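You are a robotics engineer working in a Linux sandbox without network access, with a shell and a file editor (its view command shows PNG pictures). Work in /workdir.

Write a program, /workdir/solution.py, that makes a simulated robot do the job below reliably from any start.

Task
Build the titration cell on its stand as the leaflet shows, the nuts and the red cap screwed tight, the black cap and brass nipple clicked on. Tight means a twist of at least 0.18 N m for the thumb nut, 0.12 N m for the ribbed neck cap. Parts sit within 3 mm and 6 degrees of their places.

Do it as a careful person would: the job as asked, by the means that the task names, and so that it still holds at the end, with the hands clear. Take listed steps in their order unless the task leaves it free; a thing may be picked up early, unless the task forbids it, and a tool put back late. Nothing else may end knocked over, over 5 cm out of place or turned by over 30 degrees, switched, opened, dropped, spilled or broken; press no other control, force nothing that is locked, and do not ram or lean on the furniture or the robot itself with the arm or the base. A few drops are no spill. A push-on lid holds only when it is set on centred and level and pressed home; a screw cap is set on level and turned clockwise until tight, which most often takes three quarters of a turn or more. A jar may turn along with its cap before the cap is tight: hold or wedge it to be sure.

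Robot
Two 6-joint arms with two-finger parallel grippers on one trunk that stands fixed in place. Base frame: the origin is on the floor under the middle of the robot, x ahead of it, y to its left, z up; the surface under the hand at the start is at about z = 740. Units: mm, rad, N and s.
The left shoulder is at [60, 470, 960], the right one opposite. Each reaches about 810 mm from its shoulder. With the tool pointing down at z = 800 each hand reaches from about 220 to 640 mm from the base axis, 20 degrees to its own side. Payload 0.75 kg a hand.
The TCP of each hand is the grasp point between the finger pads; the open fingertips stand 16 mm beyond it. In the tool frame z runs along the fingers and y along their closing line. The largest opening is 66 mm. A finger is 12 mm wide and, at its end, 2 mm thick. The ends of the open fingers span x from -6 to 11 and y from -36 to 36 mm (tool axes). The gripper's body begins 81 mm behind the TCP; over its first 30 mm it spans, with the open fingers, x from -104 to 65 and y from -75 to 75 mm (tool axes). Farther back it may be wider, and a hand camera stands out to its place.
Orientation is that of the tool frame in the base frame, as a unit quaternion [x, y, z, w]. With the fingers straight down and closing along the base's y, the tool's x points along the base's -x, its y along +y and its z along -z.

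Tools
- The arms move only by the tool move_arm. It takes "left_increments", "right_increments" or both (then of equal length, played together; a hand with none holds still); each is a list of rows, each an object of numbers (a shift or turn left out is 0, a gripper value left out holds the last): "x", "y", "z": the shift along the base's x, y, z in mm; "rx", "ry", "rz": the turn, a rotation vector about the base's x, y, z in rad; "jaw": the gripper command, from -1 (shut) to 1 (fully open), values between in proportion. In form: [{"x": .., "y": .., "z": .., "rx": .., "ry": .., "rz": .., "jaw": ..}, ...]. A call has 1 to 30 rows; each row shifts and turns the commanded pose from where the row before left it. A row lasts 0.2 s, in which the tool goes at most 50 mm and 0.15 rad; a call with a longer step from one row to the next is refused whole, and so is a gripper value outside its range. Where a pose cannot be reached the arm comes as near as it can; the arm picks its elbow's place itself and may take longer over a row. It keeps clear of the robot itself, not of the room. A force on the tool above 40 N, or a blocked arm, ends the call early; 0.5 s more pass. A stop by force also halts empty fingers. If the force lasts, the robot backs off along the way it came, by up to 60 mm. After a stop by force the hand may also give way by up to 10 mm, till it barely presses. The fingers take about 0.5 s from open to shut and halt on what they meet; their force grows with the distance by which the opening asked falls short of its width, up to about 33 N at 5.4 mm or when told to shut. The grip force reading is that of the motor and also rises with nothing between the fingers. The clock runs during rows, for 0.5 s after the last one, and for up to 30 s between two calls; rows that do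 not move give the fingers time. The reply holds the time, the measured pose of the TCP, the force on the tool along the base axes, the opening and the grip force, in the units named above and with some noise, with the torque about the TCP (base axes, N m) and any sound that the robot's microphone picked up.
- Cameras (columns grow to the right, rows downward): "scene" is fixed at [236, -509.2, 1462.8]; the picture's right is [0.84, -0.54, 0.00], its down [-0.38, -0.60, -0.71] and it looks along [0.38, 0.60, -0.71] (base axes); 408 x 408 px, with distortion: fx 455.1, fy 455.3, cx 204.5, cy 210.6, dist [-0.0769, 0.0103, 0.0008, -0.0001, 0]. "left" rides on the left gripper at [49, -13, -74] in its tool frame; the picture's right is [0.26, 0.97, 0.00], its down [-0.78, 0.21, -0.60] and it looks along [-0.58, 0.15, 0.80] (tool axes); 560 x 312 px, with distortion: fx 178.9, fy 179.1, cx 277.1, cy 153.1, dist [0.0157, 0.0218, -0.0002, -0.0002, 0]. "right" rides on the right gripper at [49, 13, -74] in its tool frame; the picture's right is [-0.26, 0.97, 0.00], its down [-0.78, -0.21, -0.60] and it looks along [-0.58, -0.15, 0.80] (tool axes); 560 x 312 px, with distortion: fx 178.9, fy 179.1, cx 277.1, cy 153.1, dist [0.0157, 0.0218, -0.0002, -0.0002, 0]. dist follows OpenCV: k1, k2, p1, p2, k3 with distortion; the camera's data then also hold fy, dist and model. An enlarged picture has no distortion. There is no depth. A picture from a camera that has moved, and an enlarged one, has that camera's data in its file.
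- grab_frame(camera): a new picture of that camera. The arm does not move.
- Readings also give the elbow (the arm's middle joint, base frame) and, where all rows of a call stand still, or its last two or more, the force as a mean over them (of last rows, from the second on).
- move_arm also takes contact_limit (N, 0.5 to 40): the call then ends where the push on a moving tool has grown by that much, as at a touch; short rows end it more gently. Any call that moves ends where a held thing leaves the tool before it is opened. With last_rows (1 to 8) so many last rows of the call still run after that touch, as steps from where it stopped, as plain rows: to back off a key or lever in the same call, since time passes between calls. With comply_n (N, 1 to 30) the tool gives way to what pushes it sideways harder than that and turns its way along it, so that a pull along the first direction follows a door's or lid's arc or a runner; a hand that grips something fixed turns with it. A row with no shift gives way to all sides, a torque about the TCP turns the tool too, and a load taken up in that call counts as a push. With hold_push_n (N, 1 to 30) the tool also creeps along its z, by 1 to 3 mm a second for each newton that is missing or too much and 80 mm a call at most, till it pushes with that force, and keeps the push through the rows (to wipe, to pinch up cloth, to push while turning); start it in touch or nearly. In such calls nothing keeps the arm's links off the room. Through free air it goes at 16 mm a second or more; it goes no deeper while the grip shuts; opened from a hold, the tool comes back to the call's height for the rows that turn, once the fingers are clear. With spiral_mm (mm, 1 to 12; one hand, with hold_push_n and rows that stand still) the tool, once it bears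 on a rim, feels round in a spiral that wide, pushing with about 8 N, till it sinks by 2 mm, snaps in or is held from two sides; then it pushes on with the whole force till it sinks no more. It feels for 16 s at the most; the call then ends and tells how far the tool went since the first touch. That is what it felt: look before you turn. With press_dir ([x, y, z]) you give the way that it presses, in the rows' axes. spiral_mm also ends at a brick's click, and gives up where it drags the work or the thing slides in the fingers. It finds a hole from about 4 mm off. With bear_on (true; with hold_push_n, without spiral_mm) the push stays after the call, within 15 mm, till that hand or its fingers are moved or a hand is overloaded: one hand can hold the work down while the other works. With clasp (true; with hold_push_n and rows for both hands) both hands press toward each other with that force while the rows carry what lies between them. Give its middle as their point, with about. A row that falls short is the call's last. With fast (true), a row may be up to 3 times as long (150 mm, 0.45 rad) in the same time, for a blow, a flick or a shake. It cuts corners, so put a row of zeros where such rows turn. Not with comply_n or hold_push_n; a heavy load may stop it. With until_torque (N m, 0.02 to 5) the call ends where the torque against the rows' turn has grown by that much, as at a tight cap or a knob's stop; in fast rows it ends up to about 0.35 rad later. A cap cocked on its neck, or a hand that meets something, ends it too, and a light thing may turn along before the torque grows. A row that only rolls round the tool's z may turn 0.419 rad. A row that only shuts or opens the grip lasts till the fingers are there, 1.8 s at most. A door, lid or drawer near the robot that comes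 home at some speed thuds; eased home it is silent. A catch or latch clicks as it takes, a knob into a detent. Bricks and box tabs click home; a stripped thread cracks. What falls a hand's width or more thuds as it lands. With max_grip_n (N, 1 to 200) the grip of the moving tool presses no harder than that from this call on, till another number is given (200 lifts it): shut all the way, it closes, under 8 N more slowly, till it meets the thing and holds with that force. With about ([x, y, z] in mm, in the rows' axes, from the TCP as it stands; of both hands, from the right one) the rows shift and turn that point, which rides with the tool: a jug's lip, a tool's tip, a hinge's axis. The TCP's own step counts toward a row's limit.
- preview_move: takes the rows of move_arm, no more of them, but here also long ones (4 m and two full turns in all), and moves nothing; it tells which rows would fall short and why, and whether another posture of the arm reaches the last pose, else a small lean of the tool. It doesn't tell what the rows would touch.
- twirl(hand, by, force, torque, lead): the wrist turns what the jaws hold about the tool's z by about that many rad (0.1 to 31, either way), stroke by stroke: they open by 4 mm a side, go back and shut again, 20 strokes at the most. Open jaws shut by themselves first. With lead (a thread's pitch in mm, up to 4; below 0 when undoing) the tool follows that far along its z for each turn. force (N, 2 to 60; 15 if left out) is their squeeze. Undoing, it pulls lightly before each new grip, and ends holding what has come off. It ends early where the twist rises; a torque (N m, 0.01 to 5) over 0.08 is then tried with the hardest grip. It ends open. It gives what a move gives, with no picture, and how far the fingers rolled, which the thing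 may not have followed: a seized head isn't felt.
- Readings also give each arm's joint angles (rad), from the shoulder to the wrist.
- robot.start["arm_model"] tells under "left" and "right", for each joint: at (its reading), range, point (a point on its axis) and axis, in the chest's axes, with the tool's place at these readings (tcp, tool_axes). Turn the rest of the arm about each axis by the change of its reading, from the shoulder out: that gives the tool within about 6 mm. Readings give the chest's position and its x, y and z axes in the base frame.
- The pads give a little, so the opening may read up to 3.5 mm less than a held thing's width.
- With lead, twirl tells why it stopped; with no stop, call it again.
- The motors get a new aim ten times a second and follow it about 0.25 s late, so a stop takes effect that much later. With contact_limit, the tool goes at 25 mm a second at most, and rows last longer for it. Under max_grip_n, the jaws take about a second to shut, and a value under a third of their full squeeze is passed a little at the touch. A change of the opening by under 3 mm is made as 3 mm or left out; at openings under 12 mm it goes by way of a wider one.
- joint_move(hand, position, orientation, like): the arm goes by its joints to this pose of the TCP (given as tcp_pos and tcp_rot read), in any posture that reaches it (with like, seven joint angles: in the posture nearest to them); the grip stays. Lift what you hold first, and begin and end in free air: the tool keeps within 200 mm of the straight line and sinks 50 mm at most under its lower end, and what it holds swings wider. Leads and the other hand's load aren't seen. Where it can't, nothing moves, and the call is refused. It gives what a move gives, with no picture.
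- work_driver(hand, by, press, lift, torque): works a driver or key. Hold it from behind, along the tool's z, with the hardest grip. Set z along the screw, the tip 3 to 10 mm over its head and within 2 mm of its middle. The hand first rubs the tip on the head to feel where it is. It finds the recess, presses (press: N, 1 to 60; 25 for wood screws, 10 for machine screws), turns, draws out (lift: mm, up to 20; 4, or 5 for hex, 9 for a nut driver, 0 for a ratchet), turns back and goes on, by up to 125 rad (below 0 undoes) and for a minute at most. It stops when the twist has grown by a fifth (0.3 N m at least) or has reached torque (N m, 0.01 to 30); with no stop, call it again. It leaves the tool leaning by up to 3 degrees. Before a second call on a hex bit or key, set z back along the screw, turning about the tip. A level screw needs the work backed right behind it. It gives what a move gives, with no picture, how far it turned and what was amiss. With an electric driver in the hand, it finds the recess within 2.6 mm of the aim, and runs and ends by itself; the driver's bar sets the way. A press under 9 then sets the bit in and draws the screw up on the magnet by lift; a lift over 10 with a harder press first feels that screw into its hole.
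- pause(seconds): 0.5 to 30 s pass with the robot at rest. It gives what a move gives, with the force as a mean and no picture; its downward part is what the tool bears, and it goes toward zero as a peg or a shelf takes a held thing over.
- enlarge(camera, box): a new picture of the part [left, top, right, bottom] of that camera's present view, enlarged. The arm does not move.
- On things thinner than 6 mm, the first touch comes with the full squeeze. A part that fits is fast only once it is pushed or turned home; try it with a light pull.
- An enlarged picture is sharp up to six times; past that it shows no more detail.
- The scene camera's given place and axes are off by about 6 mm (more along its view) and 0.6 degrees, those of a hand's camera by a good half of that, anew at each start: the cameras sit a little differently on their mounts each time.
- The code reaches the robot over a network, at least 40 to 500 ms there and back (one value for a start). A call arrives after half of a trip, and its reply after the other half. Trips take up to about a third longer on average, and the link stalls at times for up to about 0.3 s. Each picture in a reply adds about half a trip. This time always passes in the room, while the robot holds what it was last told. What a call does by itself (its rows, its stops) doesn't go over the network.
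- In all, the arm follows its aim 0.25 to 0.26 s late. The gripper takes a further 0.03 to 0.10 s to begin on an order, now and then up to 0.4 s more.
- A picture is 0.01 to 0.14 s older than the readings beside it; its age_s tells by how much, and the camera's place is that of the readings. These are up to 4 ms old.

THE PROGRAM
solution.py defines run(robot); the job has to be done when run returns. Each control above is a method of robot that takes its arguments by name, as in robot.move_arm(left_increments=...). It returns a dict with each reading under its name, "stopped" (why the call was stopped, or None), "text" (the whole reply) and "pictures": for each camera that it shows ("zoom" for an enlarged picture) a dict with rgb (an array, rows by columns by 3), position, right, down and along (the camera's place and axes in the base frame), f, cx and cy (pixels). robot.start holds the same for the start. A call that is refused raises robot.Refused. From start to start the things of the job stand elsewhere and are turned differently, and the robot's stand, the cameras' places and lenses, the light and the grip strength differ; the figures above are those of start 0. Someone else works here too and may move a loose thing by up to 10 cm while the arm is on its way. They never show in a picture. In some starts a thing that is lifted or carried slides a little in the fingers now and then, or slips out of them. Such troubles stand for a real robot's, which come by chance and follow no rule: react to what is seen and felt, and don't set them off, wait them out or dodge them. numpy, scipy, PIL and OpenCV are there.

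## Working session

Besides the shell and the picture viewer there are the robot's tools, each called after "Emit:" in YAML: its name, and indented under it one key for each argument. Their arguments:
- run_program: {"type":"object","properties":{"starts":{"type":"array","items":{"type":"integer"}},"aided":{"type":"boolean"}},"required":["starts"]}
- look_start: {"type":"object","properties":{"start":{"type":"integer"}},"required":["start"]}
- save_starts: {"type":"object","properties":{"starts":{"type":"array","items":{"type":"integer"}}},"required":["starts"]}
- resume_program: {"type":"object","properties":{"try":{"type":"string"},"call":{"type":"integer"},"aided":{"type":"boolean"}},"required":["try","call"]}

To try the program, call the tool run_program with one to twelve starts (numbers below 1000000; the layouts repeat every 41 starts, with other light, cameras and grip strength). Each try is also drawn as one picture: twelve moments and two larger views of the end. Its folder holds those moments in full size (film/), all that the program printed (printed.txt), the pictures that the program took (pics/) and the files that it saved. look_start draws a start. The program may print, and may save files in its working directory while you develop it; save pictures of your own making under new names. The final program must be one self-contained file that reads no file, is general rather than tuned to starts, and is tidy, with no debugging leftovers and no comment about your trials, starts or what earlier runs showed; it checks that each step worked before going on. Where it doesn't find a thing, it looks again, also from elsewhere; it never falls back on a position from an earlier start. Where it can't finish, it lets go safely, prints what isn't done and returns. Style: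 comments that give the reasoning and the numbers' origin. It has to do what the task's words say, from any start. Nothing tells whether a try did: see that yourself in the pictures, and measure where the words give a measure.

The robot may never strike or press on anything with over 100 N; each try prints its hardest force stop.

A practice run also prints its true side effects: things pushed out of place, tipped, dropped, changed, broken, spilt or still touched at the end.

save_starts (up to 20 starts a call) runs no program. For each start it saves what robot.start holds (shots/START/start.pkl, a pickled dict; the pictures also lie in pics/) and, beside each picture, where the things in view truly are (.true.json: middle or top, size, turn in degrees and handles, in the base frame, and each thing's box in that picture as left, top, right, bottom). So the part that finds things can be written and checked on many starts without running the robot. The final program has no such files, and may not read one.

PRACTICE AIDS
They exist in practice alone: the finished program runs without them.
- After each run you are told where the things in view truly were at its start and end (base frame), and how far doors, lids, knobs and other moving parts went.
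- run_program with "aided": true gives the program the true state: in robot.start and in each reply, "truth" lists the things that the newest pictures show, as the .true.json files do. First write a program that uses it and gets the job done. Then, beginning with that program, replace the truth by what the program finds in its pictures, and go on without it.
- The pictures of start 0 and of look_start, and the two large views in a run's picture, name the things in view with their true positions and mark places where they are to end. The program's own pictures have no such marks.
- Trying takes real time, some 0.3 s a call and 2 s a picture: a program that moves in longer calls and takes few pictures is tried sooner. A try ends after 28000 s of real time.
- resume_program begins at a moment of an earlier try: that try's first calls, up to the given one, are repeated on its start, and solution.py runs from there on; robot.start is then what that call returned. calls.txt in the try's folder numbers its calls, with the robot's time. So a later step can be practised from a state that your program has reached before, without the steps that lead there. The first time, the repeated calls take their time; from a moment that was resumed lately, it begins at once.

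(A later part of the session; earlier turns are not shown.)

Emit:
run_program:
  starts: [164,165,166,167,168,169,170,171,172,173,174,175]

```text
start 164: the program ran to its end; ended at 1910 s after 1063 calls; force stops 0; side effects: none; picture: runs/071_start164/film.png
truly, at the start (base frame, mm): cell stand middle [466.0, 80.0, 813.0], turned -92.0 degrees; cell cup middle [625.0, 138.0, 777.0], turned -81.0 degrees; cell gasket middle [417.0, 219.0, 745.0], turned -93.0 degrees; cell head middle [358.0, 355.0, 754.0], turned -86.0 degrees; spacer middle [514.0, -58.0, 784.0], turned -90.0 degrees; spacer middle [514.0, -113.0, 784.0], turned -90.0 degrees; small stir bar middle [514.0, -168.0, 756.0], turned -90.0 degrees; joint sleeve middle [459.0, -58.0, 754.0], turned -90.0 degrees; joint sleeve middle [459.0, -113.0, 754.0], turned -90.0 degrees; joint sleeve middle [459.0, -168.0, 754.0], turned -90.0 degrees; septum plug middle [460.0, -223.0, 751.0], turned -90.0 degrees; generator electrode middle [653.0, -80.0, 806.0], turned -90.0 degrees; indicator electrode middle [653.0, -180.0, 810.0], turned -90.0 degrees; gas inlet middle [653.0, -30.0, 807.0], turned -90.0 degrees; bead tube middle [653.0, -130.0, 848.0], turned -90.0 degrees; vent stopper middle [515.0, -223.0, 754.0], turned -90.0 degrees
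truly, at the end (base frame, mm): cell stand middle [372.0, 84.0, 813.0], turned -97.0 degrees; cell cup middle [372.0, 85.0, 817.0], turned -83.0 degrees; cell gasket middle [372.0, 85.0, 854.0], turned -113.0 degrees; cell head middle [371.0, 85.0, 873.0], turned -98.0 degrees; spacer middle [365.0, 29.0, 820.0], turned -80.0 degrees; small stir bar middle [372.0, 86.0, 788.0], turned 173.0 degrees; joint sleeve middle [386.0, 67.0, 872.0], turned -54.0 degrees; joint sleeve middle [390.0, 100.0, 872.0], turned -114.0 degrees; joint sleeve middle [358.0, 103.0, 872.0], turned -80.0 degrees; septum plug middle [353.0, 71.0, 886.0], turned -106.0 degrees; generator electrode middle [390.0, 100.0, 859.0], turned -63.0 degrees; indicator electrode middle [386.0, 66.0, 862.0], turned -82.0 degrees; gas inlet middle [357.0, 103.0, 859.0], turned -17.0 degrees; bead tube middle [390.0, 100.0, 928.0], turned -60.0 degrees; vent stopper middle [390.0, 101.0, 959.0], turned -97.0 degrees; thumb nut middle [379.0, 139.0, 881.0], turned 123.0 degrees
ALL DONE []

start 165: the program ran to its end; ended at 1676 s after 1065 calls; force stops 0; side effects: none; picture: runs/071_start165/film.png
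truly, at the start (base frame, mm): cell stand middle [447.0, 98.0, 813.0], turned -92.0 degrees; cell cup middle [583.0, 144.0, 777.0], turned -68.0 degrees; cell gasket middle [412.0, 250.0, 745.0], turned -103.0 degrees; cell head middle [463.0, 417.0, 754.0], turned -85.0 degrees; spacer middle [475.0, -70.0, 784.0], turned -107.0 degrees; spacer middle [460.0, -123.0, 784.0], turned -107.0 degrees; small stir bar middle [444.0, -176.0, 756.0], turned -107.0 degrees; joint sleeve middle [422.0, -55.0, 754.0], turned -107.0 degrees; joint sleeve middle [407.0, -108.0, 754.0], turned -107.0 degrees; joint sleeve middle [391.0, -160.0, 754.0], turned -107.0 degrees; septum plug middle [376.0, -213.0, 751.0], turned -107.0 degrees; generator electrode middle [644.0, -132.0, 806.0], turned -105.0 degrees; indicator electrode middle [618.0, -228.0, 810.0], turned -105.0 degrees; gas inlet middle [657.0, -84.0, 807.0], turned -105.0 degrees; bead tube middle [631.0, -180.0, 848.0], turned -105.0 degrees; vent stopper middle [428.0, -229.0, 754.0], turned -107.0 degrees
truly, at the end (base frame, mm): cell stand middle [398.0, 102.0, 813.0], turned -96.0 degrees; cell cup middle [399.0, 102.0, 817.0], turned -44.0 degrees; cell gasket middle [400.0, 103.0, 854.0], turned -121.0 degrees; cell head middle [398.0, 102.0, 873.0], turned -96.0 degrees; spacer middle [392.0, 47.0, 820.0], turned -132.0 degrees; small stir bar middle [401.0, 102.0, 788.0], turned -7.0 degrees; joint sleeve middle [413.0, 84.0, 872.0], turned -72.0 degrees; joint sleeve middle [417.0, 117.0, 872.0], turned -80.0 degrees; joint sleeve middle [384.0, 121.0, 872.0], turned -111.0 degrees; septum plug middle [380.0, 88.0, 886.0], turned -141.0 degrees; generator electrode middle [417.0, 116.0, 859.0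], turned -47.0 degrees; indicator electrode middle [413.0, 84.0, 862.0], turned -71.0 degrees; gas inlet middle [384.0, 121.0, 859.0], turned -53.0 degrees; bead tube middle [417.0, 116.0, 928.0], turned -113.0 degrees; vent stopper middle [418.0, 116.0, 959.0], turned -132.0 degrees; thumb nut middle [393.0, 47.0, 881.0], turned -172.0 degrees
ALL DONE []

start 166: the program ran to its end; ended at 2045 s after 1195 calls; force stops 0; side effects: none; picture: runs/071_start166/film.png
truly, at the start (base frame, mm): cell stand middle [524.0, 77.0, 813.0], turned -78.0 degrees; cell cup middle [625.0, 241.0, 777.0], turned -68.0 degrees; cell gasket middle [369.0, 151.0, 745.0], turned -77.0 degrees; cell head middle [458.0, 390.0, 754.0], turned -64.0 degrees; spacer middle [443.0, -90.0, 784.0], turned -63.0 degrees; spacer middle [468.0, -139.0, 784.0], turned -63.0 degrees; small stir bar middle [493.0, -188.0, 756.0], turned -63.0 degrees; joint sleeve middle [394.0, -115.0, 754.0], turned -63.0 degrees; joint sleeve middle [419.0, -164.0, 754.0], turned -63.0 degrees; joint sleeve middle [444.0, -213.0, 754.0], turned -63.0 degrees; septum plug middle [469.0, -262.0, 751.0], turned -63.0 degrees; generator electrode middle [638.0, -130.0, 806.0], turned -75.0 degrees; indicator electrode middle [663.0, -227.0, 810.0], turned -75.0 degrees; gas inlet middle [626.0, -82.0, 807.0], turned -75.0 degrees; bead tube middle [651.0, -179.0, 848.0], turned -75.0 degrees; vent stopper middle [518.0, -237.0, 754.0], turned -63.0 degrees
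truly, at the end (base frame, mm): cell stand middle [400.0, 104.0, 813.0], turned -86.0 degrees; cell cup middle [401.0, 104.0, 817.0], turned -125.0 degrees; cell gasket middle [401.0, 104.0, 854.0], turned -78.0 degrees; cell head middle [401.0, 104.0, 873.0], turned -86.0 degrees; spacer middle [397.0, 158.0, 820.0], turned -13.0 degrees; spacer middle [404.0, 49.0, 820.0], turned -22.0 degrees; joint sleeve middle [419.0, 89.0, 872.0], turned -11.0 degrees; joint sleeve middle [417.0, 122.0, 872.0], turned 19.0 degrees; joint sleeve middle [384.0, 119.0, 872.0], turned -41.0 degrees; septum plug middle [385.0, 87.0, 886.0], turned 23.0 degrees; generator electrode middle [417.0, 122.0, 859.0], turned -22.0 degrees; indicator electrode middle [419.0, 89.0, 862.0], turned -41.0 degrees; gas inlet middle [384.0, 119.0, 859.0], turned -39.0 degrees; bead tube middle [417.0, 122.0, 928.0], turned -18.0 degrees; vent stopper middle [417.0, 122.0, 959.0], turned 26.0 degrees; thumb nut middle [397.0, 159.0, 881.0], turned -126.0 degrees
ALL DONE []

start 167: the program ran to its end; ended at 1726 s after 1138 calls; force stops 0; side effects: none; picture: runs/071_start167/film.png
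truly, at the start (base frame, mm): cell stand middle [468.0, 82.0, 813.0], turned -81.0 degrees; cell cup middle [644.0, 215.0, 777.0], turned -90.0 degrees; cell gasket middle [483.0, 231.0, 745.0], turned -86.0 degrees; cell head middle [483.0, 368.0, 754.0], turned -92.0 degrees; spacer middle [444.0, -84.0, 784.0], turned -55.0 degrees; spacer middle [476.0, -129.0, 784.0], turned -55.0 degrees; small stir bar middle [508.0, -174.0, 756.0], turned -55.0 degrees; joint sleeve middle [400.0, -116.0, 754.0], turned -55.0 degrees; joint sleeve middle [431.0, -161.0, 754.0], turned -55.0 degrees; joint sleeve middle [463.0, -206.0, 754.0], turned -55.0 degrees; septum plug middle [495.0, -250.0, 751.0], turned -55.0 degrees; generator electrode middle [652.0, -124.0, 806.0], turned -98.0 degrees; indicator electrode middle [639.0, -223.0, 810.0], turned -98.0 degrees; gas inlet middle [659.0, -74.0, 807.0], turned -98.0 degrees; bead tube middle [645.0, -173.0, 848.0], turned -98.0 degrees; vent stopper middle [540.0, -219.0, 754.0], turned -55.0 degrees
truly, at the end (base frame, mm): cell stand middle [384.0, 100.0, 813.0], turned -91.0 degrees; cell cup middle [383.0, 99.0, 817.0], turned -113.0 degrees; cell gasket middle [384.0, 98.0, 854.0], turned -105.0 degrees; cell head middle [384.0, 99.0, 873.0], turned -91.0 degrees; spacer middle [384.0, 154.0, 820.0], turned -3.0 degrees; spacer middle [383.0, 45.0, 820.0], turned -14.0 degrees; joint sleeve middle [401.0, 83.0, 872.0], turned -136.0 degrees; joint sleeve middle [401.0, 116.0, 872.0], turned 15.0 degrees; joint sleeve middle [368.0, 115.0, 872.0], turned 44.0 degrees; septum plug middle [367.0, 83.0, 886.0], turned 19.0 degrees; generator electrode middle [401.0, 116.0, 859.0], turned -55.0 degrees;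 indicator electrode middle [401.0, 82.0, 862.0], turned 2.0 degrees; gas inlet middle [368.0, 115.0, 859.0], turned -55.0 degrees; bead tube middle [401.0, 116.0, 928.0], turned -54.0 degrees; vent stopper middle [401.0, 116.0, 959.0], turned 21.0 degrees; thumb nut middle [384.0, 155.0, 881.0], turned -171.0 degrees
ALL DONE []

start 168: the program ran to its end; ended at 1854 s after 1074 calls; force stops 0; side effects: none; picture: runs/071_start168/film.png
truly, at the start (base frame, mm): cell stand middle [462.0, 99.0, 813.0], turned -81.0 degrees; cell cup middle [654.0, 102.0, 777.0], turned -84.0 degrees; cell gasket middle [465.0, 248.0, 745.0], turned -93.0 degrees; cell head middle [472.0, 398.0, 754.0], turned -74.0 degrees; spacer middle [366.0, -95.0, 784.0], turned -54.0 degrees; spacer middle [398.0, -140.0, 784.0], turned -54.0 degrees; small stir bar middle [430.0, -185.0, 756.0], turned -54.0 degrees; joint sleeve middle [321.0, -127.0, 754.0], turned -54.0 degrees; joint sleeve middle [353.0, -172.0, 754.0], turned -54.0 degrees; joint sleeve middle [385.0, -217.0, 754.0], turned -54.0 degrees; septum plug middle [418.0, -261.0, 751.0], turned -54.0 degrees; generator electrode middle [602.0, -193.0, 806.0], turned -92.0 degrees; indicator electrode middle [598.0, -293.0, 810.0], turned -92.0 degrees; gas inlet middle [603.0, -143.0, 807.0], turned -92.0 degrees; bead tube middle [600.0, -243.0, 848.0], turned -92.0 degrees; vent stopper middle [462.0, -229.0, 754.0], turned -54.0 degrees
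truly, at the end (base frame, mm): cell stand middle [390.0, 93.0, 813.0], turned -85.0 degrees; cell cup middle [390.0, 93.0, 817.0], turned -171.0 degrees; cell gasket middle [390.0, 93.0, 854.0], turned -114.0 degrees; cell head middle [390.0, 93.0, 873.0], turned -86.0 degrees; spacer middle [385.0, 147.0, 820.0], turned -38.0 degrees; spacer middle [394.0, 38.0, 820.0], turned -3.0 degrees; small stir bar middle [391.0, 94.0, 788.0], turned -176.0 degrees; joint sleeve middle [408.0, 79.0, 872.0], turned -105.0 degrees; joint sleeve middle [406.0, 112.0, 872.0], turned 19.0 degrees; joint sleeve middle [373.0, 109.0, 872.0], turned 49.0 degrees; septum plug middle [375.0, 76.0, 886.0], turned 29.0 degrees; generator electrode middle [406.0, 112.0, 859.0], turned -32.0 degrees; indicator electrode middle [407.0, 79.0, 862.0], turned -40.0 degrees; gas inlet middle [373.0, 109.0, 859.0], turned -62.0 degrees; bead tube middle [406.0, 113.0, 928.0], turned -31.0 degrees; vent stopper middle [406.0, 112.0, 959.0], turned 28.0 degrees
ALL DONE []

start 169: the program ran to its end; ended at 2139 s after 1165 calls; force stops 0; side effects: none; picture: runs/071_start169/film.png
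truly, at the start (base frame, mm): cell stand middle [463.0, 68.0, 813.0], turned -90.0 degrees; cell cup middle [646.0, 153.0, 777.0], turned -100.0 degrees; cell gasket middle [435.0, 214.0, 745.0], turned -118.0 degrees; cell head middle [474.0, 420.0, 754.0], turned -111.0 degrees; spacer middle [509.0, -66.0, 784.0], turned -87.0 degrees; spacer middle [513.0, -121.0, 784.0], turned -87.0 degrees; small stir bar middle [516.0, -176.0, 756.0], turned -87.0 degrees; joint sleeve middle [455.0, -69.0, 754.0], turned -87.0 degrees; joint sleeve middle [458.0, -124.0, 754.0], turned -87.0 degrees; joint sleeve middle [461.0, -179.0, 754.0], turned -87.0 degrees; septum plug middle [464.0, -234.0, 751.0], turned -87.0 degrees; generator electrode middle [635.0, -172.0, 806.0], turned -91.0 degrees; indicator electrode middle [632.0, -272.0, 810.0], turned -91.0 degrees; gas inlet middle [636.0, -122.0, 807.0], turned -91.0 degrees; bead tube middle [633.0, -222.0, 848.0], turned -91.0 degrees; vent stopper middle [519.0, -231.0, 754.0], turned -87.0 degrees
truly, at the end (base frame, mm): cell stand middle [382.0, 81.0, 813.0], turned -86.0 degrees; cell cup middle [383.0, 80.0, 817.0], turned -97.0 degrees; cell gasket middle [383.0, 80.0, 854.0], turned -1.0 degrees; cell head middle [383.0, 80.0, 873.0], turned -87.0 degrees; spacer middle [379.0, 136.0, 820.0], turned -25.0 degrees; spacer middle [386.0, 26.0, 820.0], turned -68.0 degrees; septum plug middle [367.0, 62.0, 886.0], turned -17.0 degrees; generator electrode middle [399.0, 98.0, 859.0], turned -36.0 degrees; indicator electrode middle [400.0, 65.0, 862.0], turned -62.0 degrees; gas inlet middle [366.0, 96.0, 859.0], turned -61.0 degrees; bead tube middle [399.0, 98.0, 928.0], turned -43.0 degrees;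 vent stopper middle [399.0, 98.0, 959.0], turned -14.0 degrees; thumb nut middle [379.0, 135.0, 881.0], turned -177.0 degrees; thumb nut middle [386.0, 26.0, 881.0], turned -68.0 degrees; ribbed neck cap middle [367.0, 63.0, 887.0], turned -135.0 degrees; hose nipple middle [366.0, 96.0, 915.0], turned -117.0 degrees
ALL DONE []

start 170: the program ran to its end; ended at 1745 s after 1102 calls; force stops 0; side effects: none; picture: runs/071_start170/film.png
truly, at the start (base frame, mm): cell stand middle [475.0, 91.0, 813.0], turned -88.0 degrees; cell cup middle [630.0, 108.0, 777.0], turned -63.0 degrees; cell gasket middle [338.0, 206.0, 745.0], turned -52.0 degrees; cell head middle [386.0, 375.0, 754.0], turned -81.0 degrees; spacer middle [399.0, -101.0, 784.0], turned -60.0 degrees; spacer middle [426.0, -149.0, 784.0], turned -60.0 degrees; small stir bar middle [454.0, -197.0, 756.0], turned -60.0 degrees; joint sleeve middle [351.0, -128.0, 754.0], turned -60.0 degrees; joint sleeve middle [379.0, -176.0, 754.0], turned -60.0 degrees; joint sleeve middle [406.0, -224.0, 754.0], turned -60.0 degrees; septum plug middle [433.0, -272.0, 751.0], turned -60.0 degrees; generator electrode middle [579.0, -182.0, 806.0], turned -94.0 degrees; indicator electrode middle [571.0, -282.0, 810.0], turned -94.0 degrees; gas inlet middle [582.0, -132.0, 807.0], turned -94.0 degrees; bead tube middle [575.0, -232.0, 848.0], turned -94.0 degrees; vent stopper middle [481.0, -244.0, 754.0], turned -60.0 degrees
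truly, at the end (base frame, mm): cell stand middle [363.0, 26.0, 813.0], turned -83.0 degrees; cell cup middle [363.0, 26.0, 817.0], turned -68.0 degrees; cell gasket middle [364.0, 27.0, 854.0], turned -67.0 degrees; cell head middle [363.0, 26.0, 873.0], turned -84.0 degrees; spacer middle [357.0, 80.0, 820.0], turned -101.0 degrees; spacer middle [369.0, -30.0, 820.0], turned -48.0 degrees; small stir bar middle [363.0, 27.0, 788.0], turned 4.0 degrees; joint sleeve middle [381.0, 11.0, 872.0], turned -99.0 degrees; joint sleeve middle [378.0, 45.0, 872.0], turned -99.0 degrees; joint sleeve middle [345.0, 42.0, 872.0], turned -8.0 degrees; septum plug middle [348.0, 8.0, 886.0], turned -25.0 degrees; generator electrode middle [378.0, 45.0, 859.0], turned -40.0 degrees; indicator electrode middle [381.0, 11.0, 862.0], turned -59.0 degrees; gas inlet middle [345.0, 42.0, 859.0], turned -65.0 degrees; bead tube middle [378.0, 45.0, 928.0], turned -61.0 degrees; vent stopper middle [378.0, 45.0, 959.0], turned 25.0 degrees
ALL DONE []

start 171: the program ran to its end; ended at 1852 s after 1135 calls; force stops 0; side effects: none; picture: runs/071_start171/film.png
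truly, at the start (base frame, mm): cell stand middle [476.0, 52.0, 813.0], turned -86.0 degrees; cell cup middle [651.0, 153.0, 777.0], turned -70.0 degrees; cell gasket middle [409.0, 198.0, 745.0], turned -123.0 degrees; cell head middle [427.0, 414.0, 754.0], turned -68.0 degrees; spacer middle [539.0, -112.0, 784.0], turned -93.0 degrees; spacer middle [536.0, -167.0, 784.0], turned -93.0 degrees; small stir bar middle [533.0, -222.0, 756.0], turned -93.0 degrees; joint sleeve middle [484.0, -109.0, 754.0], turned -93.0 degrees; joint sleeve middle [481.0, -164.0, 754.0], turned -93.0 degrees; joint sleeve middle [478.0, -219.0, 754.0], turned -93.0 degrees; septum plug middle [475.0, -274.0, 751.0], turned -93.0 degrees; generator electrode middle [658.0, -130.0, 806.0], turned -93.0 degrees; indicator electrode middle [652.0, -230.0, 810.0], turned -93.0 degrees; gas inlet middle [661.0, -80.0, 807.0], turned -93.0 degrees; bead tube middle [655.0, -180.0, 848.0], turned -93.0 degrees; vent stopper middle [530.0, -277.0, 754.0], turned -93.0 degrees
truly, at the end (base frame, mm): cell stand middle [374.0, -1.0, 813.0], turned -80.0 degrees; cell cup middle [374.0, -1.0, 817.0], turned -82.0 degrees; cell gasket middle [374.0, -1.0, 854.0], turned -180.0 degrees; cell head middle [373.0, 0.0, 873.0], turned -80.0 degrees; spacer middle [364.0, 54.0, 820.0], turned -58.0 degrees; spacer middle [383.0, -55.0, 820.0], turned -74.0 degrees; small stir bar middle [374.0, 0.0, 788.0], turned 9.0 degrees; joint sleeve middle [392.0, -13.0, 872.0], turned -131.0 degrees; joint sleeve middle [387.0, 19.0, 872.0], turned -78.0 degrees; joint sleeve middle [354.0, 13.0, 872.0], turned -32.0 degrees; septum plug middle [359.0, -19.0, 886.0], turned -54.0 degrees; generator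 electrode middle [387.0, 19.0, 859.0], turned -82.0 degrees; indicator electrode middle [393.0, -13.0, 862.0], turned -74.0 degrees; gas inlet middle [354.0, 13.0, 859.0], turned -46.0 degrees; bead tube middle [387.0, 20.0, 928.0], turned -63.0 degrees; vent stopper middle [387.0, 20.0, 959.0], turned -36.0 degrees
ALL DONE []

start 172: the program ran to its end; ended at 1843 s after 1091 calls; force stops 0; side effects: none; picture: runs/071_start172/film.png
truly, at the start (base frame, mm): cell stand middle [496.0, 84.0, 813.0], turned -95.0 degrees; cell cup middle [644.0, 259.0, 777.0], turned -75.0 degrees; cell gasket middle [356.0, 146.0, 745.0], turned -77.0 degrees; cell head middle [356.0, 344.0, 754.0], turned -91.0 degrees; spacer middle [460.0, -97.0, 784.0], turned -68.0 degrees; spacer middle [481.0, -148.0, 784.0], turned -68.0 degrees; small stir bar middle [501.0, -199.0, 756.0], turned -68.0 degrees; joint sleeve middle [409.0, -117.0, 754.0], turned -68.0 degrees; joint sleeve middle [430.0, -168.0, 754.0], turned -68.0 degrees; joint sleeve middle [450.0, -219.0, 754.0], turned -68.0 degrees; septum plug middle [470.0, -270.0, 751.0], turned -68.0 degrees; generator electrode middle [647.0, -127.0, 806.0], turned -92.0 degrees; indicator electrode middle [644.0, -227.0, 810.0], turned -92.0 degrees; gas inlet middle [649.0, -77.0, 807.0], turned -92.0 degrees; bead tube middle [646.0, -177.0, 848.0], turned -92.0 degrees; vent stopper middle [521.0, -250.0, 754.0], turned -68.0 degrees
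truly, at the end (base frame, mm): cell stand middle [400.0, 101.0, 813.0], turned -100.0 degrees; cell cup middle [401.0, 101.0, 817.0], turned -104.0 degrees; cell gasket middle [401.0, 101.0, 854.0], turned -78.0 degrees; cell head middle [400.0, 102.0, 873.0], turned -100.0 degrees; spacer middle [391.0, 48.0, 820.0], turned -11.0 degrees; joint sleeve middle [414.0, 83.0, 872.0], turned -153.0 degrees; generator electrode middle [420.0, 116.0, 859.0], turned -51.0 degrees; indicator electrode middle [415.0, 83.0, 862.0], turned 22.0 degrees; gas inlet middle [388.0, 121.0, 859.0], turned -64.0 degrees; bead tube middle [420.0, 116.0, 928.0], turned -33.0 degrees; vent stopper middle [419.0, 116.0, 959.0], turned 20.0 degrees; thumb nut middle [391.0, 47.0, 881.0], turned -119.0 degrees; thumb nut middle [409.0, 155.0, 881.0], turned -145.0 degrees; ribbed neck cap middle [381.0, 88.0, 887.0], turned 171.0 degrees; contact cap middle [414.0, 83.0, 916.0], turned -147.0 degrees; hose nipple middle [388.0, 121.0, 915.0], turned -106.0 degrees
ALL DONE []

start 173: the program ran to its end; ended at 2256 s after 1157 calls; force stops 0; side effects: none; picture: runs/071_start173/film.png
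truly, at the start (base frame, mm): cell stand middle [457.0, 66.0, 813.0], turned -102.0 degrees; cell cup middle [616.0, 172.0, 777.0], turned -65.0 degrees; cell gasket middle [344.0, 223.0, 745.0], turned -81.0 degrees; cell head middle [471.0, 370.0, 754.0], turned -116.0 degrees; spacer middle [540.0, -120.0, 784.0], turned -111.0 degrees; spacer middle [520.0, -171.0, 784.0], turned -111.0 degrees; small stir bar middle [500.0, -222.0, 756.0], turned -111.0 degrees; joint sleeve middle [489.0, -100.0, 754.0], turned -111.0 degrees; joint sleeve middle [469.0, -151.0, 754.0], turned -111.0 degrees; joint sleeve middle [449.0, -202.0, 754.0], turned -111.0 degrees; septum plug middle [429.0, -254.0, 751.0], turned -111.0 degrees; generator electrode middle [632.0, -154.0, 806.0], turned -86.0 degrees; indicator electrode middle [639.0, -254.0, 810.0], turned -86.0 degrees; gas inlet middle [628.0, -104.0, 807.0], turned -86.0 degrees; bead tube middle [635.0, -204.0, 848.0], turned -86.0 degrees; vent stopper middle [480.0, -274.0, 754.0], turned -111.0 degrees
truly, at the end (base frame, mm): cell stand middle [367.0, 24.0, 813.0], turned -94.0 degrees; cell cup middle [367.0, 23.0, 817.0], turned -94.0 degrees; cell gasket middle [368.0, 24.0, 854.0], turned -95.0 degrees; cell head middle [368.0, 23.0, 873.0], turned -94.0 degrees; spacer middle [364.0, -31.0, 820.0], turned -88.0 degrees; small stir bar middle [367.0, 20.0, 788.0], turned 180.0 degrees; joint sleeve middle [384.0, 6.0, 872.0], turned -142.0 degrees; joint sleeve middle [386.0, 38.0, 872.0], turned -113.0 degrees; joint sleeve middle [352.0, 41.0, 872.0], turned -49.0 degrees; septum plug middle [351.0, 8.0, 886.0], turned -82.0 degrees; generator electrode middle [386.0, 38.0, 859.0], turned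 -47.0 degrees; indicator electrode middle [384.0, 6.0, 862.0], turned -60.0 degrees; gas inlet middle [352.0, 41.0, 859.0], turned -59.0 degrees; bead tube middle [386.0, 38.0, 928.0], turned -53.0 degrees; vent stopper middle [386.0, 38.0, 959.0], turned -134.0 degrees; thumb nut middle [371.0, 79.0, 881.0], turned 138.0 degrees
ALL DONE []

start 174: the program ran to its end; ended at 1838 s after 1139 calls; force stops 0; side effects: none; picture: runs/071_start174/film.png
truly, at the start (base frame, mm): cell stand middle [524.0, 87.0, 813.0], turned -68.0 degrees; cell cup middle [617.0, 261.0, 777.0], turned -106.0 degrees; cell gasket middle [361.0, 127.0, 745.0], turned -122.0 degrees; cell head middle [399.0, 396.0, 754.0], turned -126.0 degrees; spacer middle [428.0, -97.0, 784.0], turned -82.0 degrees; spacer middle [436.0, -151.0, 784.0], turned -82.0 degrees; small stir bar middle [444.0, -205.0, 756.0], turned -82.0 degrees; joint sleeve middle [374.0, -104.0, 754.0], turned -82.0 degrees; joint sleeve middle [382.0, -159.0, 754.0], turned -82.0 degrees; joint sleeve middle [389.0, -213.0, 754.0], turned -82.0 degrees; septum plug middle [397.0, -268.0, 751.0], turned -82.0 degrees; generator electrode middle [591.0, -138.0, 806.0], turned -81.0 degrees; indicator electrode middle [607.0, -237.0, 810.0], turned -81.0 degrees; gas inlet middle [583.0, -89.0, 807.0], turned -81.0 degrees; bead tube middle [599.0, -187.0, 848.0], turned -81.0 degrees; vent stopper middle [451.0, -260.0, 754.0], turned -82.0 degrees
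truly, at the end (base frame, mm): cell stand middle [410.0, 110.0, 813.0], turned -72.0 degrees; cell cup middle [411.0, 111.0, 817.0], turned 174.0 degrees; cell gasket middle [412.0, 111.0, 854.0], turned -123.0 degrees; cell head middle [410.0, 111.0, 873.0], turned -72.0 degrees; spacer middle [393.0, 162.0, 820.0], turned -28.0 degrees; spacer middle [427.0, 58.0, 820.0], turned -110.0 degrees; small stir bar middle [411.0, 111.0, 788.0], turned 16.0 degrees; joint sleeve middle [431.0, 101.0, 872.0], turned -147.0 degrees; joint sleeve middle [421.0, 132.0, 872.0], turned -117.0 degrees; joint sleeve middle [390.0, 122.0, 872.0], turned -42.0 degrees; septum plug middle [400.0, 90.0, 886.0], turned -111.0 degrees; generator electrode middle [421.0, 133.0, 859.0], turned -14.0 degrees; indicator electrode middle [432.0, 101.0, 862.0], turned -112.0 degrees; gas inlet middle [390.0, 121.0, 859.0], turned -57.0 degrees; bead tube middle [421.0, 133.0, 928.0], turned -89.0 degrees; vent stopper middle [408.0, 114.0, 884.0], turned 95.0 degrees
FAILED after ['bead tube'] Trouble('no hand can bring the stopper to its place')

start 175: the program ran to its end; ended at 2090 s after 1318 calls; force stops 0; side effects: none; picture: runs/071_start175/film.png
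truly, at the start (base frame, mm): cell stand middle [497.0, 56.0, 813.0], turned -99.0 degrees; cell cup middle [645.0, 266.0, 777.0], turned -92.0 degrees; cell gasket middle [504.0, 211.0, 745.0], turned -91.0 degrees; cell head middle [350.0, 315.0, 754.0], turned -84.0 degrees; spacer middle [428.0, -90.0, 784.0], turned -64.0 degrees; spacer middle [452.0, -139.0, 784.0], turned -64.0 degrees; joint sleeve middle [379.0, -114.0, 754.0], turned -64.0 degrees; joint sleeve middle [403.0, -163.0, 754.0], turned -64.0 degrees; joint sleeve middle [427.0, -213.0, 754.0], turned -64.0 degrees; septum plug middle [452.0, -262.0, 751.0], turned -64.0 degrees; generator electrode middle [659.0, -172.0, 806.0], turned -96.0 degrees; indicator electrode middle [649.0, -272.0, 810.0], turned -96.0 degrees; gas inlet middle [664.0, -122.0, 807.0], turned -96.0 degrees; bead tube middle [654.0, -222.0, 848.0], turned -96.0 degrees; vent stopper middle [501.0, -238.0, 754.0], turned -64.0 degrees; thumb nut middle [572.0, 328.0, 748.0], turned -63.0 degrees
truly, at the end (base frame, mm): cell stand middle [398.0, 93.0, 813.0], turned -101.0 degrees; cell cup middle [399.0, 93.0, 817.0], turned -81.0 degrees; cell gasket middle [400.0, 92.0, 854.0], turned -103.0 degrees; cell head middle [398.0, 92.0, 873.0], turned -101.0 degrees; spacer middle [408.0, 146.0, 820.0], turned -9.0 degrees; spacer middle [387.0, 39.0, 820.0], turned -48.0 degrees; joint sleeve middle [412.0, 73.0, 872.0], turned -176.0 degrees; joint sleeve middle [418.0, 105.0, 872.0], turned 6.0 degrees; joint sleeve middle [386.0, 112.0, 872.0], turned 154.0 degrees; septum plug middle [316.0, -37.0, 746.0], turned -112.0 degrees; generator electrode middle [418.0, 105.0, 859.0], turned -48.0 degrees; indicator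 electrode middle [412.0, 74.0, 862.0], turned 22.0 degrees; gas inlet middle [386.0, 112.0, 859.0], turned -65.0 degrees; bead tube middle [419.0, 105.0, 928.0], turned -36.0 degrees; vent stopper middle [418.0, 104.0, 959.0], turned 18.0 degrees; thumb nut middle [388.0, 39.0, 881.0], turned -122.0 degrees
ALL DONE []
```

```bash
cd /workdir; python3 dev/sm.py 071
```

```text
071_start164 stir_bar@265(59) plan stir bar (0,right,57) (1,left,90); bar True [-0.9 -0.5  0. ] -0.05 | first_nut@433(102) T0.45/9 | second_nut@566(133) T0.43/16 | red_cap@671(77) T0.28/4 | gas_inlet@919(64) plan gas inlet (6,right,51) (-1,right,44); plan gas inlet (-1,right,43)
071_start165 stir_bar@260(64) plan stir bar (0,right,57) (2,left,90); bar True [-0.   1.2  0. ] 0.41 | first_nut@455(130) T0.38/13 | second_nut@574(119) T0.40/16 | red_cap@680(77) T0.32/3
071_start166 cup@260(58) 217 TEXT stopped in row 10 (left hand): the held thing left the tool; ; 218 LOST cup it slipped out of the left hand | stir_bar@312(52) plan stir bar (-1,right,46) (2,left,90); bar True [0.2 0.2 0. ] -0.36 | first_nut@496(119) T0.40/12 | second_nut@642(146) T0.37/10 | red_cap@773(81) T0.39/5 | third_sleeve@894(58) plan third sleeve (-5,right,35) (12,right,0) (7,left,0)
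071_start167 stir_bar@265(57) plan stir bar (-1,right,57) (2,left,90); bar True [1.6 0.2 0. ] 0.57 | gasket@294(29) 286 LOST gasket it slipped out of the left hand | first_nut@438(115) T0.40/9 | second_nut@568(130) T0.38/7 | red_cap@667(69) T0.29/2 | gas_inlet@911(41) plan gas inlet (-2,right,46) | nipple@995(84) 915 LOST nipple it is not where it was
071_start168 stir_bar@257(55) plan stir bar (-3,right,51) (2,left,90); bar True [-0.9  0.5  0. ] 0.15 | first_nut@437(115) T0.42/10 | second_nut@553(116) T0.41/10 | red_cap@669(75) T0.34/2
071_start169 stir_bar@263(58) plan stir bar (-1,right,46) (1,left,90); bar True [0.2 1.4 0. ] -0.36 | gasket@405(142) 278 TEXT heard: thud; 278 TEXT stopped in row 14 (left hand): the held thing left the tool; ; 279 LOST gasket it slipped out of the left hand; plan gasket (4,right,131) (4,right,49) | first_nut@547(110) T0.46/12 | second_nut@667(120) T0.45/12 | red_cap@767(66) T0.27/6
071_start170 stir_bar@260(56) plan stir bar (0,right,46) (-4,right,90); plan stir bar (-4,right,90); bar True [-0.7 -0.2  0. ] -0.76 | head@343(52) 303 TEXT stopped in row 5 (left hand): the held thing left the tool; t; 304 LOST head it slipped out of the left hand | first_nut@461(118) T0.38/8 | second_nut@607(146) T0.36/7 | red_cap@703(65) T0.34/2 | nipple@983(58) 929 LOST nipple it is not where it was
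071_start171 stir_bar@271(52) plan stir bar (0,right,57) (0,right,90); bar True [-1.  -0.4  0. ] 0.70 | first_nut@447(117) T0.47/11 | second_nut@563(116) T0.38/9 | septum@635(72) 590 LOST septum it is not in its place | red_cap@729(94) T0.23/5 | third_sleeve@858(58)
071_start172 stir_bar@287(58) plan stir bar (-1,right,57) (2,left,90); bar True [ 0.2 -0.1  0. ] -0.26 | first_nut@457(104) T0.42/8 | second_nut@565(108) T0.38/9 | red_cap@667(62) T0.30/2 | first_sleeve@721(54)
071_start173 stand@92(19) 92 AGAIN stand | stir_bar@258(56) plan stir bar (0,right,57) (-3,right,90); plan stir bar (-3,right,90); plan stir bar (-1,right,90); bar True [2.5 0.3 0. ] -3.23 | first_nut@431(110) T0.41/14 | second_nut@562(131) T0.39/10 | red_cap@667(76) T0.34/3 | third_sleeve@888(156) 860 LOST third sleeve it does not go into its place
071_start174 stir_bar@280(54) plan stir bar (-5,right,57) (0,left,90); bar True [-0.4 -0.1 -0. ] 1.88 | first_nut@457(112) T0.40/15 | second_nut@586(129) T0.41/13 | red_cap@698(73) T0.29/4 | third_sleeve@833(58) plan third sleeve (-8,right,57) (12,right,0) (7,left,0) | failed@1138(55) 1111 LOST stopper it is not in its place; plan stopper; 1138 FAILED
071_start175 stir_bar@251(56) plan stir bar (-2,right,57) (2,left,90); bar True [0.5 0.1 0. ] 0.21 | gasket@309(58) 267 TEXT stopped in row 12 (left hand): the held thing left the tool; ; 268 LOST gasket it slipped out of the left hand | first_nut@456(111) T0.40/12 | second_nut@584(128) T0.40/9 | septum@742(158) 666 LOST septum it has slid in the fingers; plan septum (11,right,32) (10,left,0); 685 LOST septum it is not where it was; plan septum (-5,right,57) (-4,right,57) (10,left,0); 708 LOST septum it is not where it was; 734 TEXT stopped in row 7 (left hand): the held thing left the tool; t; 735 LOST septum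 it slipped out of the left hand | red_cap@806(64) T0.48/6 | third_sleeve@989(101) 906 LOST third sleeve it has slid in the fingers
```

```bash
cd /workdir; awk '/SAVED second_nut /{f=1} f{print} /SAVED red_cap /{exit}' runs/071_start175/log.txt | grep -v "sink\|blob" | cut -c1-170 | head -150
```

```text
584 SAVED second_nut call 584
584 plan septum (6, 'right', 28)
587.210 right septum 0.82 [84] d [0.  0.1 0.4] [-0.5 -0.4  0. ] 0.07s
589.211 right septum 0.82 [88] d [-0.3  0.1  0.2] [-0.2 -0.2 -0.1] 0.07s
594 grasped septum 13.80 15.10 [ 0.9  0.8 -0.7] [1.4 0.7 1.9]
595 lifted 13.80 [ 0.5  0.  -2.2]
595 plan septum (11, 'right', 28)
599.212 left head 0.69 0.28 [324   2] d [ 0.5 -0.2 -0.6] [ 0.1 -0.1 -0.2] 0.23s
599.213 left septum 0.46 [53] d [-0.1 -0.2 -0.8] [ 0.5 -0.  -0. ] 0.06s
600.214 right head 0.67 0.73 [369  30] d [-0.1  0.8 -0. ] [-0.   0.   0.1] 0.22s
600.215 right septum 0.41 [57] d [0.2 1.9 1. ] [-0.9  0.3  0. ] 0.07s
600 SAVED septum_over call 600
604    lower 11.1 9.9 [ 0.4  0.3 -1.2] [-2.4 -5.  -0.1]
605    lower 7.9 8.6 [0.2 0.9 0.7] [ 1.6  4.  -1.4]
606    lower 5.9 9.2 [1.  1.1 3.2] [3.9 6.5 0.2]
607    lower 3.9 8.7 [0.8 1.3 4.7] [5.  8.1 1.9]
608    lower 1.9 7.7 [-0.3  2.1  5.7] [-3.2 -4.9  6. ]
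610.216 left head 0.69 0.38 [370   8] d [ 0.6 -0.7  0.1] [-0.  -0.1 -0. ] 0.24s
610.217 left septum 0.41 [55] d [0.2 0.2 0.4] [ 1.1 -0.5  0. ] 0.07s
611.218 right head 0.68 0.73 [368  27] d [0.1 0.9 0.1] [0.  0.  0.1] 0.24s
611.219 right septum 0.39 [56] d [0.  0.2 0.2] [-0.3  0.  -0. ] 0.06s
615    lower 11.1 12.6 [0.2 0.9 1.5] [ 3.8  4.9 -0.5]
616    lower 9.1 8.5 [-0.6  0.3 -0.6] [2.8 2.2 3.8]
617    lower 6.5 8.5 [-0.7  0.4  2. ] [-2.1 -4.   0.3]
618    lower 4.5 8.3 [-0.7  0.7  3.7] [0.2 0.2 4.4]
619    lower 2.5 8.1 [-0.4  0.9  5.6] [-1.9  0.7  5.9]
621.220 left head 0.68 0.38 [353   3] d [-0.4 -0.6 -0.3] [ 0.  -0.  -0.1] 0.67s
621.221 left septum 0.39 [51] d [-0.3 -0.7  2.2] [ 1.8 -0.7  0.1] 0.16s
622.222 right head 0.68 0.76 [382  14] d [ 0.4  0.2 -0.1] [-0. -0.  0.] 0.52s
622.223 right septum 0.42 [56] d [ 0.   0.2 -0.2] [ 0.3 -0.5 -0.1] 0.07s
626    lower 11.1 11.3 [-0.3  1.1  0.2] [ 5.3  8.  -0.2]
627    lower 9.1 8.4 [-1.   0.5 -0.7] [4.3 7.8 0.7]
628    lower 6.4 9.9 [0.2 2.9 3.5] [-4.  -7.1 -0.2]
629    lower 4.4 7.5 [-0.2  2.4  3. ] [ 3.5  6.9 10.8]
631.224 left head 0.68 0.38 [371   4] d [ 0.1 -0.2 -0.2] [ 0. -0. -0.] 0.28s
631.225 left septum 0.41 [56] d [-0.3 -0.2  0.2] [-0.1  1.1  0.4] 0.07s
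632.226 right head 0.67 0.74 [359  30] d [-0.2  0.2 -0. ] [-0.  0.  0.] 0.29s
632.227 right septum 0.33 [59] d [0.  0.1 0. ] [ 0.1 -0.3 -0.1] 0.07s
636    lower 10.7 10.4 [ 0.   0.4 -0.3] [0.4 1.9 1.5]
637    lower 8.4 7.9 [-0.6  0.7 -0.5] [-2.2 -3.2  0.7]
638    lower 5.9 7.7 [-0.5  1.   1.7] [-0.5  0.2  8.3]
640.228 left head 0.68 0.49 [376   6] d [ 0.3 -0.2 -0.2] [ 0. -0. -0.] 0.23s
640.229 left septum 0.34 [55] d [0.3 0.2 0.5] [-0.8  0.4 -0. ] 0.06s
641.230 right head 0.67 0.74 [356  30] d [ 0.1 -0.1  0. ] [-0.  0.  0.] 0.24s
641.231 right septum 0.43 [59] d [0.  0.3 0.4] [ 2.1 -0.6  0.3] 0.06s
645    lower 11.1 11.8 [0.5 0.3 0.7] [0.1 1.4 1.5]
646    lower 9.1 9.2 [-0.2  0.2  0.1] [0.3 2.  1.3]
647    lower 7.1 8.5 [0.3 0.5 1.4] [1.2 2.  5.3]
649.232 left head 0.69 0.49 [364   5] d [ 0.  -0.3 -0.2] [ 0. -0. -0.] 0.28s
649.233 left septum 0.46 [53] d [-0.5 -0.5  0.2] [-0.4  0.3  0. ] 0.07s
650.234 right head 0.68 0.77 [359  25] d [-0.3  0.1 -0.1] [-0.  0.  0.] 0.22s
650.235 right septum 0.34 [57] d [0.  0.2 0.1] [-0.2  0.  -0. ] 0.07s
654    lower 11.1 8.9 [-0.7  0.2 -2.1] [-1.6 -2.   2.4]
655    lower 6.9 8.5 [-0.1  0.9  1.5] [-1.1 -0.9  8.9]
657.236 left head 0.69 0.19 [348   4] d [ 0.  -0.3 -0.2] [ 0. -0. -0.] 0.55s
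657.237 left septum 0.40 [53] d [-0.1  0.1 -0.6] [0.4 1.3 0.6] 0.07s
658.238 right head 0.68 0.77 [373  18] d [-0.   0.5  0. ] [0. 0. 0.] 0.88s
658.239 right septum 0.35 [57] d [0.2 0.5 0.4] [-1.   0.  -0.2] 0.16s
662    lower 11.1 12.3 [0.8 1.3 1.2] [0.3 1.7 1.6]
663    lower 9.1 7.9 [ 0.2  0.5 -1.2] [-0.5  0.6 11.1]
665.240 left head 0.68 0.39 [365   7] d [-0.  -0.1 -0.1] [ 0. -0. -0.] 0.63s
665.241 left septum 0.39 [55] d [ 0.3  0.4 -0.3] [ 1.  -0.5  0.1] 0.07s
666.242 right head 0.67 0.74 [364  30] d [ 0. -0.  0.] [-0. -0.  0.] 0.37s
666.243 right septum 0.34 [58] d [0.1 0.3 0.7] [-0.9 -0.7 -0.5] 0.13s
666 LOST septum it has slid in the fingers
670.244 left stand 0.63 0.58 0.50 0.57 [208  36  13  39] d [-0.4  0.3  0.3] [0.  0.  0.1] 2.17s
671.245 right septum 0.43 [40] d [-3.3 -1.7 -1.7] [-1.9  3.5 -0. ] 0.19s
671.246 right septum 0.49 [37] d [-2.6 -1.5 -1. ] [ 1.5 -2.8 -0. ] 0.11s
671.247 right septum 0.53 [28] d [4.4 2.5 3.6] [-1.2  2.1 -0. ] 0.08s
671.248 right septum 0.54 [32] d [-0.5 -0.8 -5. ] [-0.8  1.6  0. ] 0.07s
671.249 right septum 0.46 [27] d [3.3 1.9 0.8] [ 0.4 -0.8 -0. ] 0.09s
671.250 right septum 0.39 [30] d [2.4 1.3 3.9] [ 1.9 -3.5 -0. ] 0.07s
671.251 right septum 0.40 [41] d [-0.3 -0.1 -3.7] [-0.6  1.1  0. ] 0.07s
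671.252 right septum 0.45 [41] d [4.6 2.8 7.8] [-3.   5.3  0. ] 0.07s
671.253 right septum 0.46 [41] d [7.5 4.  5.1] [-0.1  0.3 -0. ] 0.04s
671.254 right septum 0.36 [51] d [0.4 0.2 1.5] [-0.  -0.1  0. ] 0.08s
671.255 right septum 0.35 [55] d [ 0.5  0.7 -8.4] [-0.9  1.5  0. ] 0.07s
671.256 right septum 0.41 [57] d [ 0.9  1.  -9.8] [-0.2  0.   0.1] 0.07s
671.257 right septum 0.31 [62] d [1.  0.3 5.8] [ 0.8 -1.5  0.1] 0.09s
671.258 right septum 0.37 [44] d [ 4.4  2.7 -1.4] [ 0.4 -0.7 -0.1] 0.07s
671.259 right septum 0.33 [65] d [6.1 3.4 4.4] [-0.2  0.4  0.1] 0.07s
671.260 right septum 0.29 [74] d [ 3.   1.9 -3.2] [-0.1  0.2  0.1] 0.07s
671.261 right septum 0.28 [73] d [ 2.2  1.3 -1.3] [ 0.9 -1.7  0.1] 0.03s
671.262 right septum 0.36 [67] d [7.4 4.1 8.5] [-0.2  0.3  0.1] 0.06s
671.263 right septum 0.35 [73] d [1.7 0.9 0.4] [-3.1  5.8  0.1] 0.04s
671.264 right septum 0.54 [32] d [-0.5 -0.8 -5. ] [-0.8  1.6  0. ] 0.04s
671 plan septum (11, 'right', 32) (10, 'left', 0)
673.265 right septum 0.40 [60] d [-0.5  0.  -1.1] [ 2.4  2.2 -0.1] 0.07s
677    lower 5.4 5.5 [3.6 0.6 0.2] [-3.6 -4.2  1.2]
678    lower 3.4 2.7 [ 1.6  0.9 -0.6] [-0.7 -1.3  1.5]
679    lower 0.7 0.9 [0.4 0.1 0.1] [1.2 0.4 1.5]
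680    lower -1.3 -1.8 [-0.1 -0.  -0.6] [-0.3 -0.7  2. ]
681    lower -3.8 -4.0 [ 2.   0.2 -0.2] [0.9 0.4 2.3]
685.266 right septum 0.32 [77] d [ 4.   2.2 -0. ] [-0. -0.  0.] 0.07s
685 LOST septum it is not where it was
688.267 left stand 0.65 0.62 0.57 0.56 [205  35  15  39] d [-0.3 -0.1  0.2] [ 0.   0.  -0.1] 0.77s
688 SAVED lost call 688
688 find septum 0.00 None
691.268 right septum 0.48 [26] d [ 1.1 -0.5  0.1] [-0.1  0.   0. ] 0.02s
691.269 right septum 0.50 [26] d [-0.2  0.4  0. ] [0.  0.  0.2] 0.02s
691.270 right septum 0.48 [26] d [ 0.7  0.9 -0. ] [ 0.  -0.   0.1] 0.02s
691.271 right septum 0.47 [26] d [0.2 0.  0.1] [ 0. -0.  0.] 0.02s
691.272 right septum 0.42 [41] d [-0.8 -1.6 -0. ] [ 0. -0. -0.] 0.02s
691.273 right septum 0.43 [29] d [-1.2  0.4 -0.1] [-0.   0.  -0.1] 0.02s
691.274 right septum 0.57 [40] d [ 0.1 -0.2  0. ] [-0.1  0.   0. ] 0.04s
691.275 right septum 0.59 [23] d [ 0.2 -0.9  0. ] [-0.  0. -0.] 0.02s
691.276 right septum 0.65 [31] d [ 0.2 -1.9  0. ] [-0.  -0.1 -0.7] 0.02s
693.277 right septum 0.50 [85] d [0.2 1.1 0.5] [ 0.  -0.1 -3. ] 0.04s
693.278 right septum 0.52 [85] d [-0.2 -0.5  0.7] [-0.2 -0.3 -1.1] 0.02s
693.279 right septum 0.32 [101] d [ 0.2 -0.4  0.2] [-0.3 -0.5  0. ] 0.04s
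693.280 right septum 0.37 [78] d [ 0.  -0.2 -0.1] [-0.   0.  -0.9] 0.02s
693   near septum 0.52 [313.3 -38.5 747.3]
693.281 right septum 0.48 [26] d [ 1.1 -0.5  0.1] [-0.1  0.   0. ] 0.02s
693.282 right septum 0.51 [26] d [-0.2  0.4  0. ] [0.  0.  0.2] 0.02s
693.283 right septum 0.47 [26] d [ 0.7  0.9 -0. ] [-0.  -0.   0.1] 0.02s
693.284 right septum 0.47 [26] d [0.2 0.  0.1] [ 0. -0.  0.] 0.02s
693.285 right septum 0.40 [41] d [-0.8 -1.7 -0. ] [ 0. -0. -0.] 0.02s
693.286 right septum 0.44 [29] d [-1.2  0.4 -0.1] [0. 0. 0.] 0.02s
693.287 right septum 0.48 [26] d [ 1.1 -0.5  0.1] [-0.1  0.   0. ] 0.04s
693.288 right septum 0.51 [26] d [-0.2  0.4  0. ] [0.  0.  0.2] 0.02s
693.289 right septum 0.37 [38] d [-0.   0.9 -0.1] [ 0.  -0.1 -0.4] 0.02s
693.290 right septum 0.47 [26] d [0.2 0.  0.1] [ 0. -0.  0.] 0.03s
693.291 right septum 0.40 [41] d [-0.8 -1.7 -0. ] [ 0. -0. -0.] 0.02s
693.292 right septum 0.44 [29] d [-1.2  0.4 -0.1] [0. 0. 0.] 0.03s
693.293 right septum 0.66 [29] d [-0.3 -4.6  0.1] [-0.   0.   0.9] 0.03s
693.294 right septum 0.55 [20] d [ 3.  -1.5  0.2] [ 0.   0.  -0.2] 0.02s
693.295 right septum 0.55 [20] d [ 0.8 -3.3  0.1] [-0.   0.   0.4] 0.02s
693.296 right septum 0.00 [7] d [ 5.4 -0.7  0.1] [ 0. -0. -0.] 0.03s
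693.297 right septum 0.00 [1] d [12.8 -6.1 -0. ] [-0.  -0.   0.2] 0.04s
693.298 right septum 0.36 [28] d [5.6 0.3 0.1] [ 0.   0.  -0.1] 0.04s
693.299 right septum 0.45 [35] d [ 0.4 -1.9 -0. ] [-0. -0. -0.] 0.02s
693.300 right septum 0.46 [23] d [ 1.3 -0.6  0. ] [ 0. -0.  0.] 0.02s
693.301 right septum 0.41 [34] d [6.1 2.  0.1] [ 0.  -0.  -0.6] 0.02s
693.302 right septum 0.49 [23] d [ 0.4 -2.8 -0. ] [ 0.  -0.   0.3] 0.02s
693.303 right septum 0.54 [23] d [ 0.3 -3.3 -0.1] [ 0.  -0.  -0.1] 0.02s
693.304 right septum 0.37 [20] d [ 0.8 -1.3  0. ] [-0.  -0.  -0.5] 0.02s
693.305 right septum 0.54 [20] d [-1.2 -0.7  0. ] [ 0.  0. -0.] 0.05s
693.306 right septum 0.73 [18] d [1.1 0.5 0.2] [0. 0. 0.] 0.05s
693.307 right septum 0.39 [39] d [ 0.1 -1.4  0. ] [ 0.  -0.  -0.6] 0.05s
693.308 right septum 0.52 [30] d [12.7  3.3  0.4] [ 0.  -0.1 -0.1] 0.02s
693.309 right septum 0.52 [23] d [ 2.5 -0.5  0.1] [ 0.  -0.1  0. ] 0.02s
693.310 right septum 0.58 [26] d [ 2.  -1.1  0.1] [-0.  -0.   0.7] 0.04s
695.311 right septum 0.28 [71] d [-1.4  9.7  0.3] [-0. -0. -1.] 0.13s
695.312 right septum 0.48 [25] d [-0.5 -0.3  0. ] [ 0.2  0.2 -0. ] 0.05s
695.313 right septum 0.46 [48] d [-0.4 -0.5 -0.1] [-0.2 -0.1 -0. ] 0.05s
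695.314 right septum 0.28 [62] d [-0.4 -0.9 -0. ] [-0.1 -0.   1.9] 0.07s
695.315 right septum 0.38 [51] d [5.2 7.9 0.2] [0.1 0.  0. ] 0.06s
695.316 right septum 0.45 [35] d [7.4 7.2 0.4] [-0.1  0.1  1.1] 0.06s
695.317 right septum 0.39 [52] d [2.1 1.1 0.2] [-0.1  0.   0. ] 0.06s
695.318 right septum 0.36 [33] d [6.2 4.8 0.4] [ 0. -0.  0.] 0.03s
```

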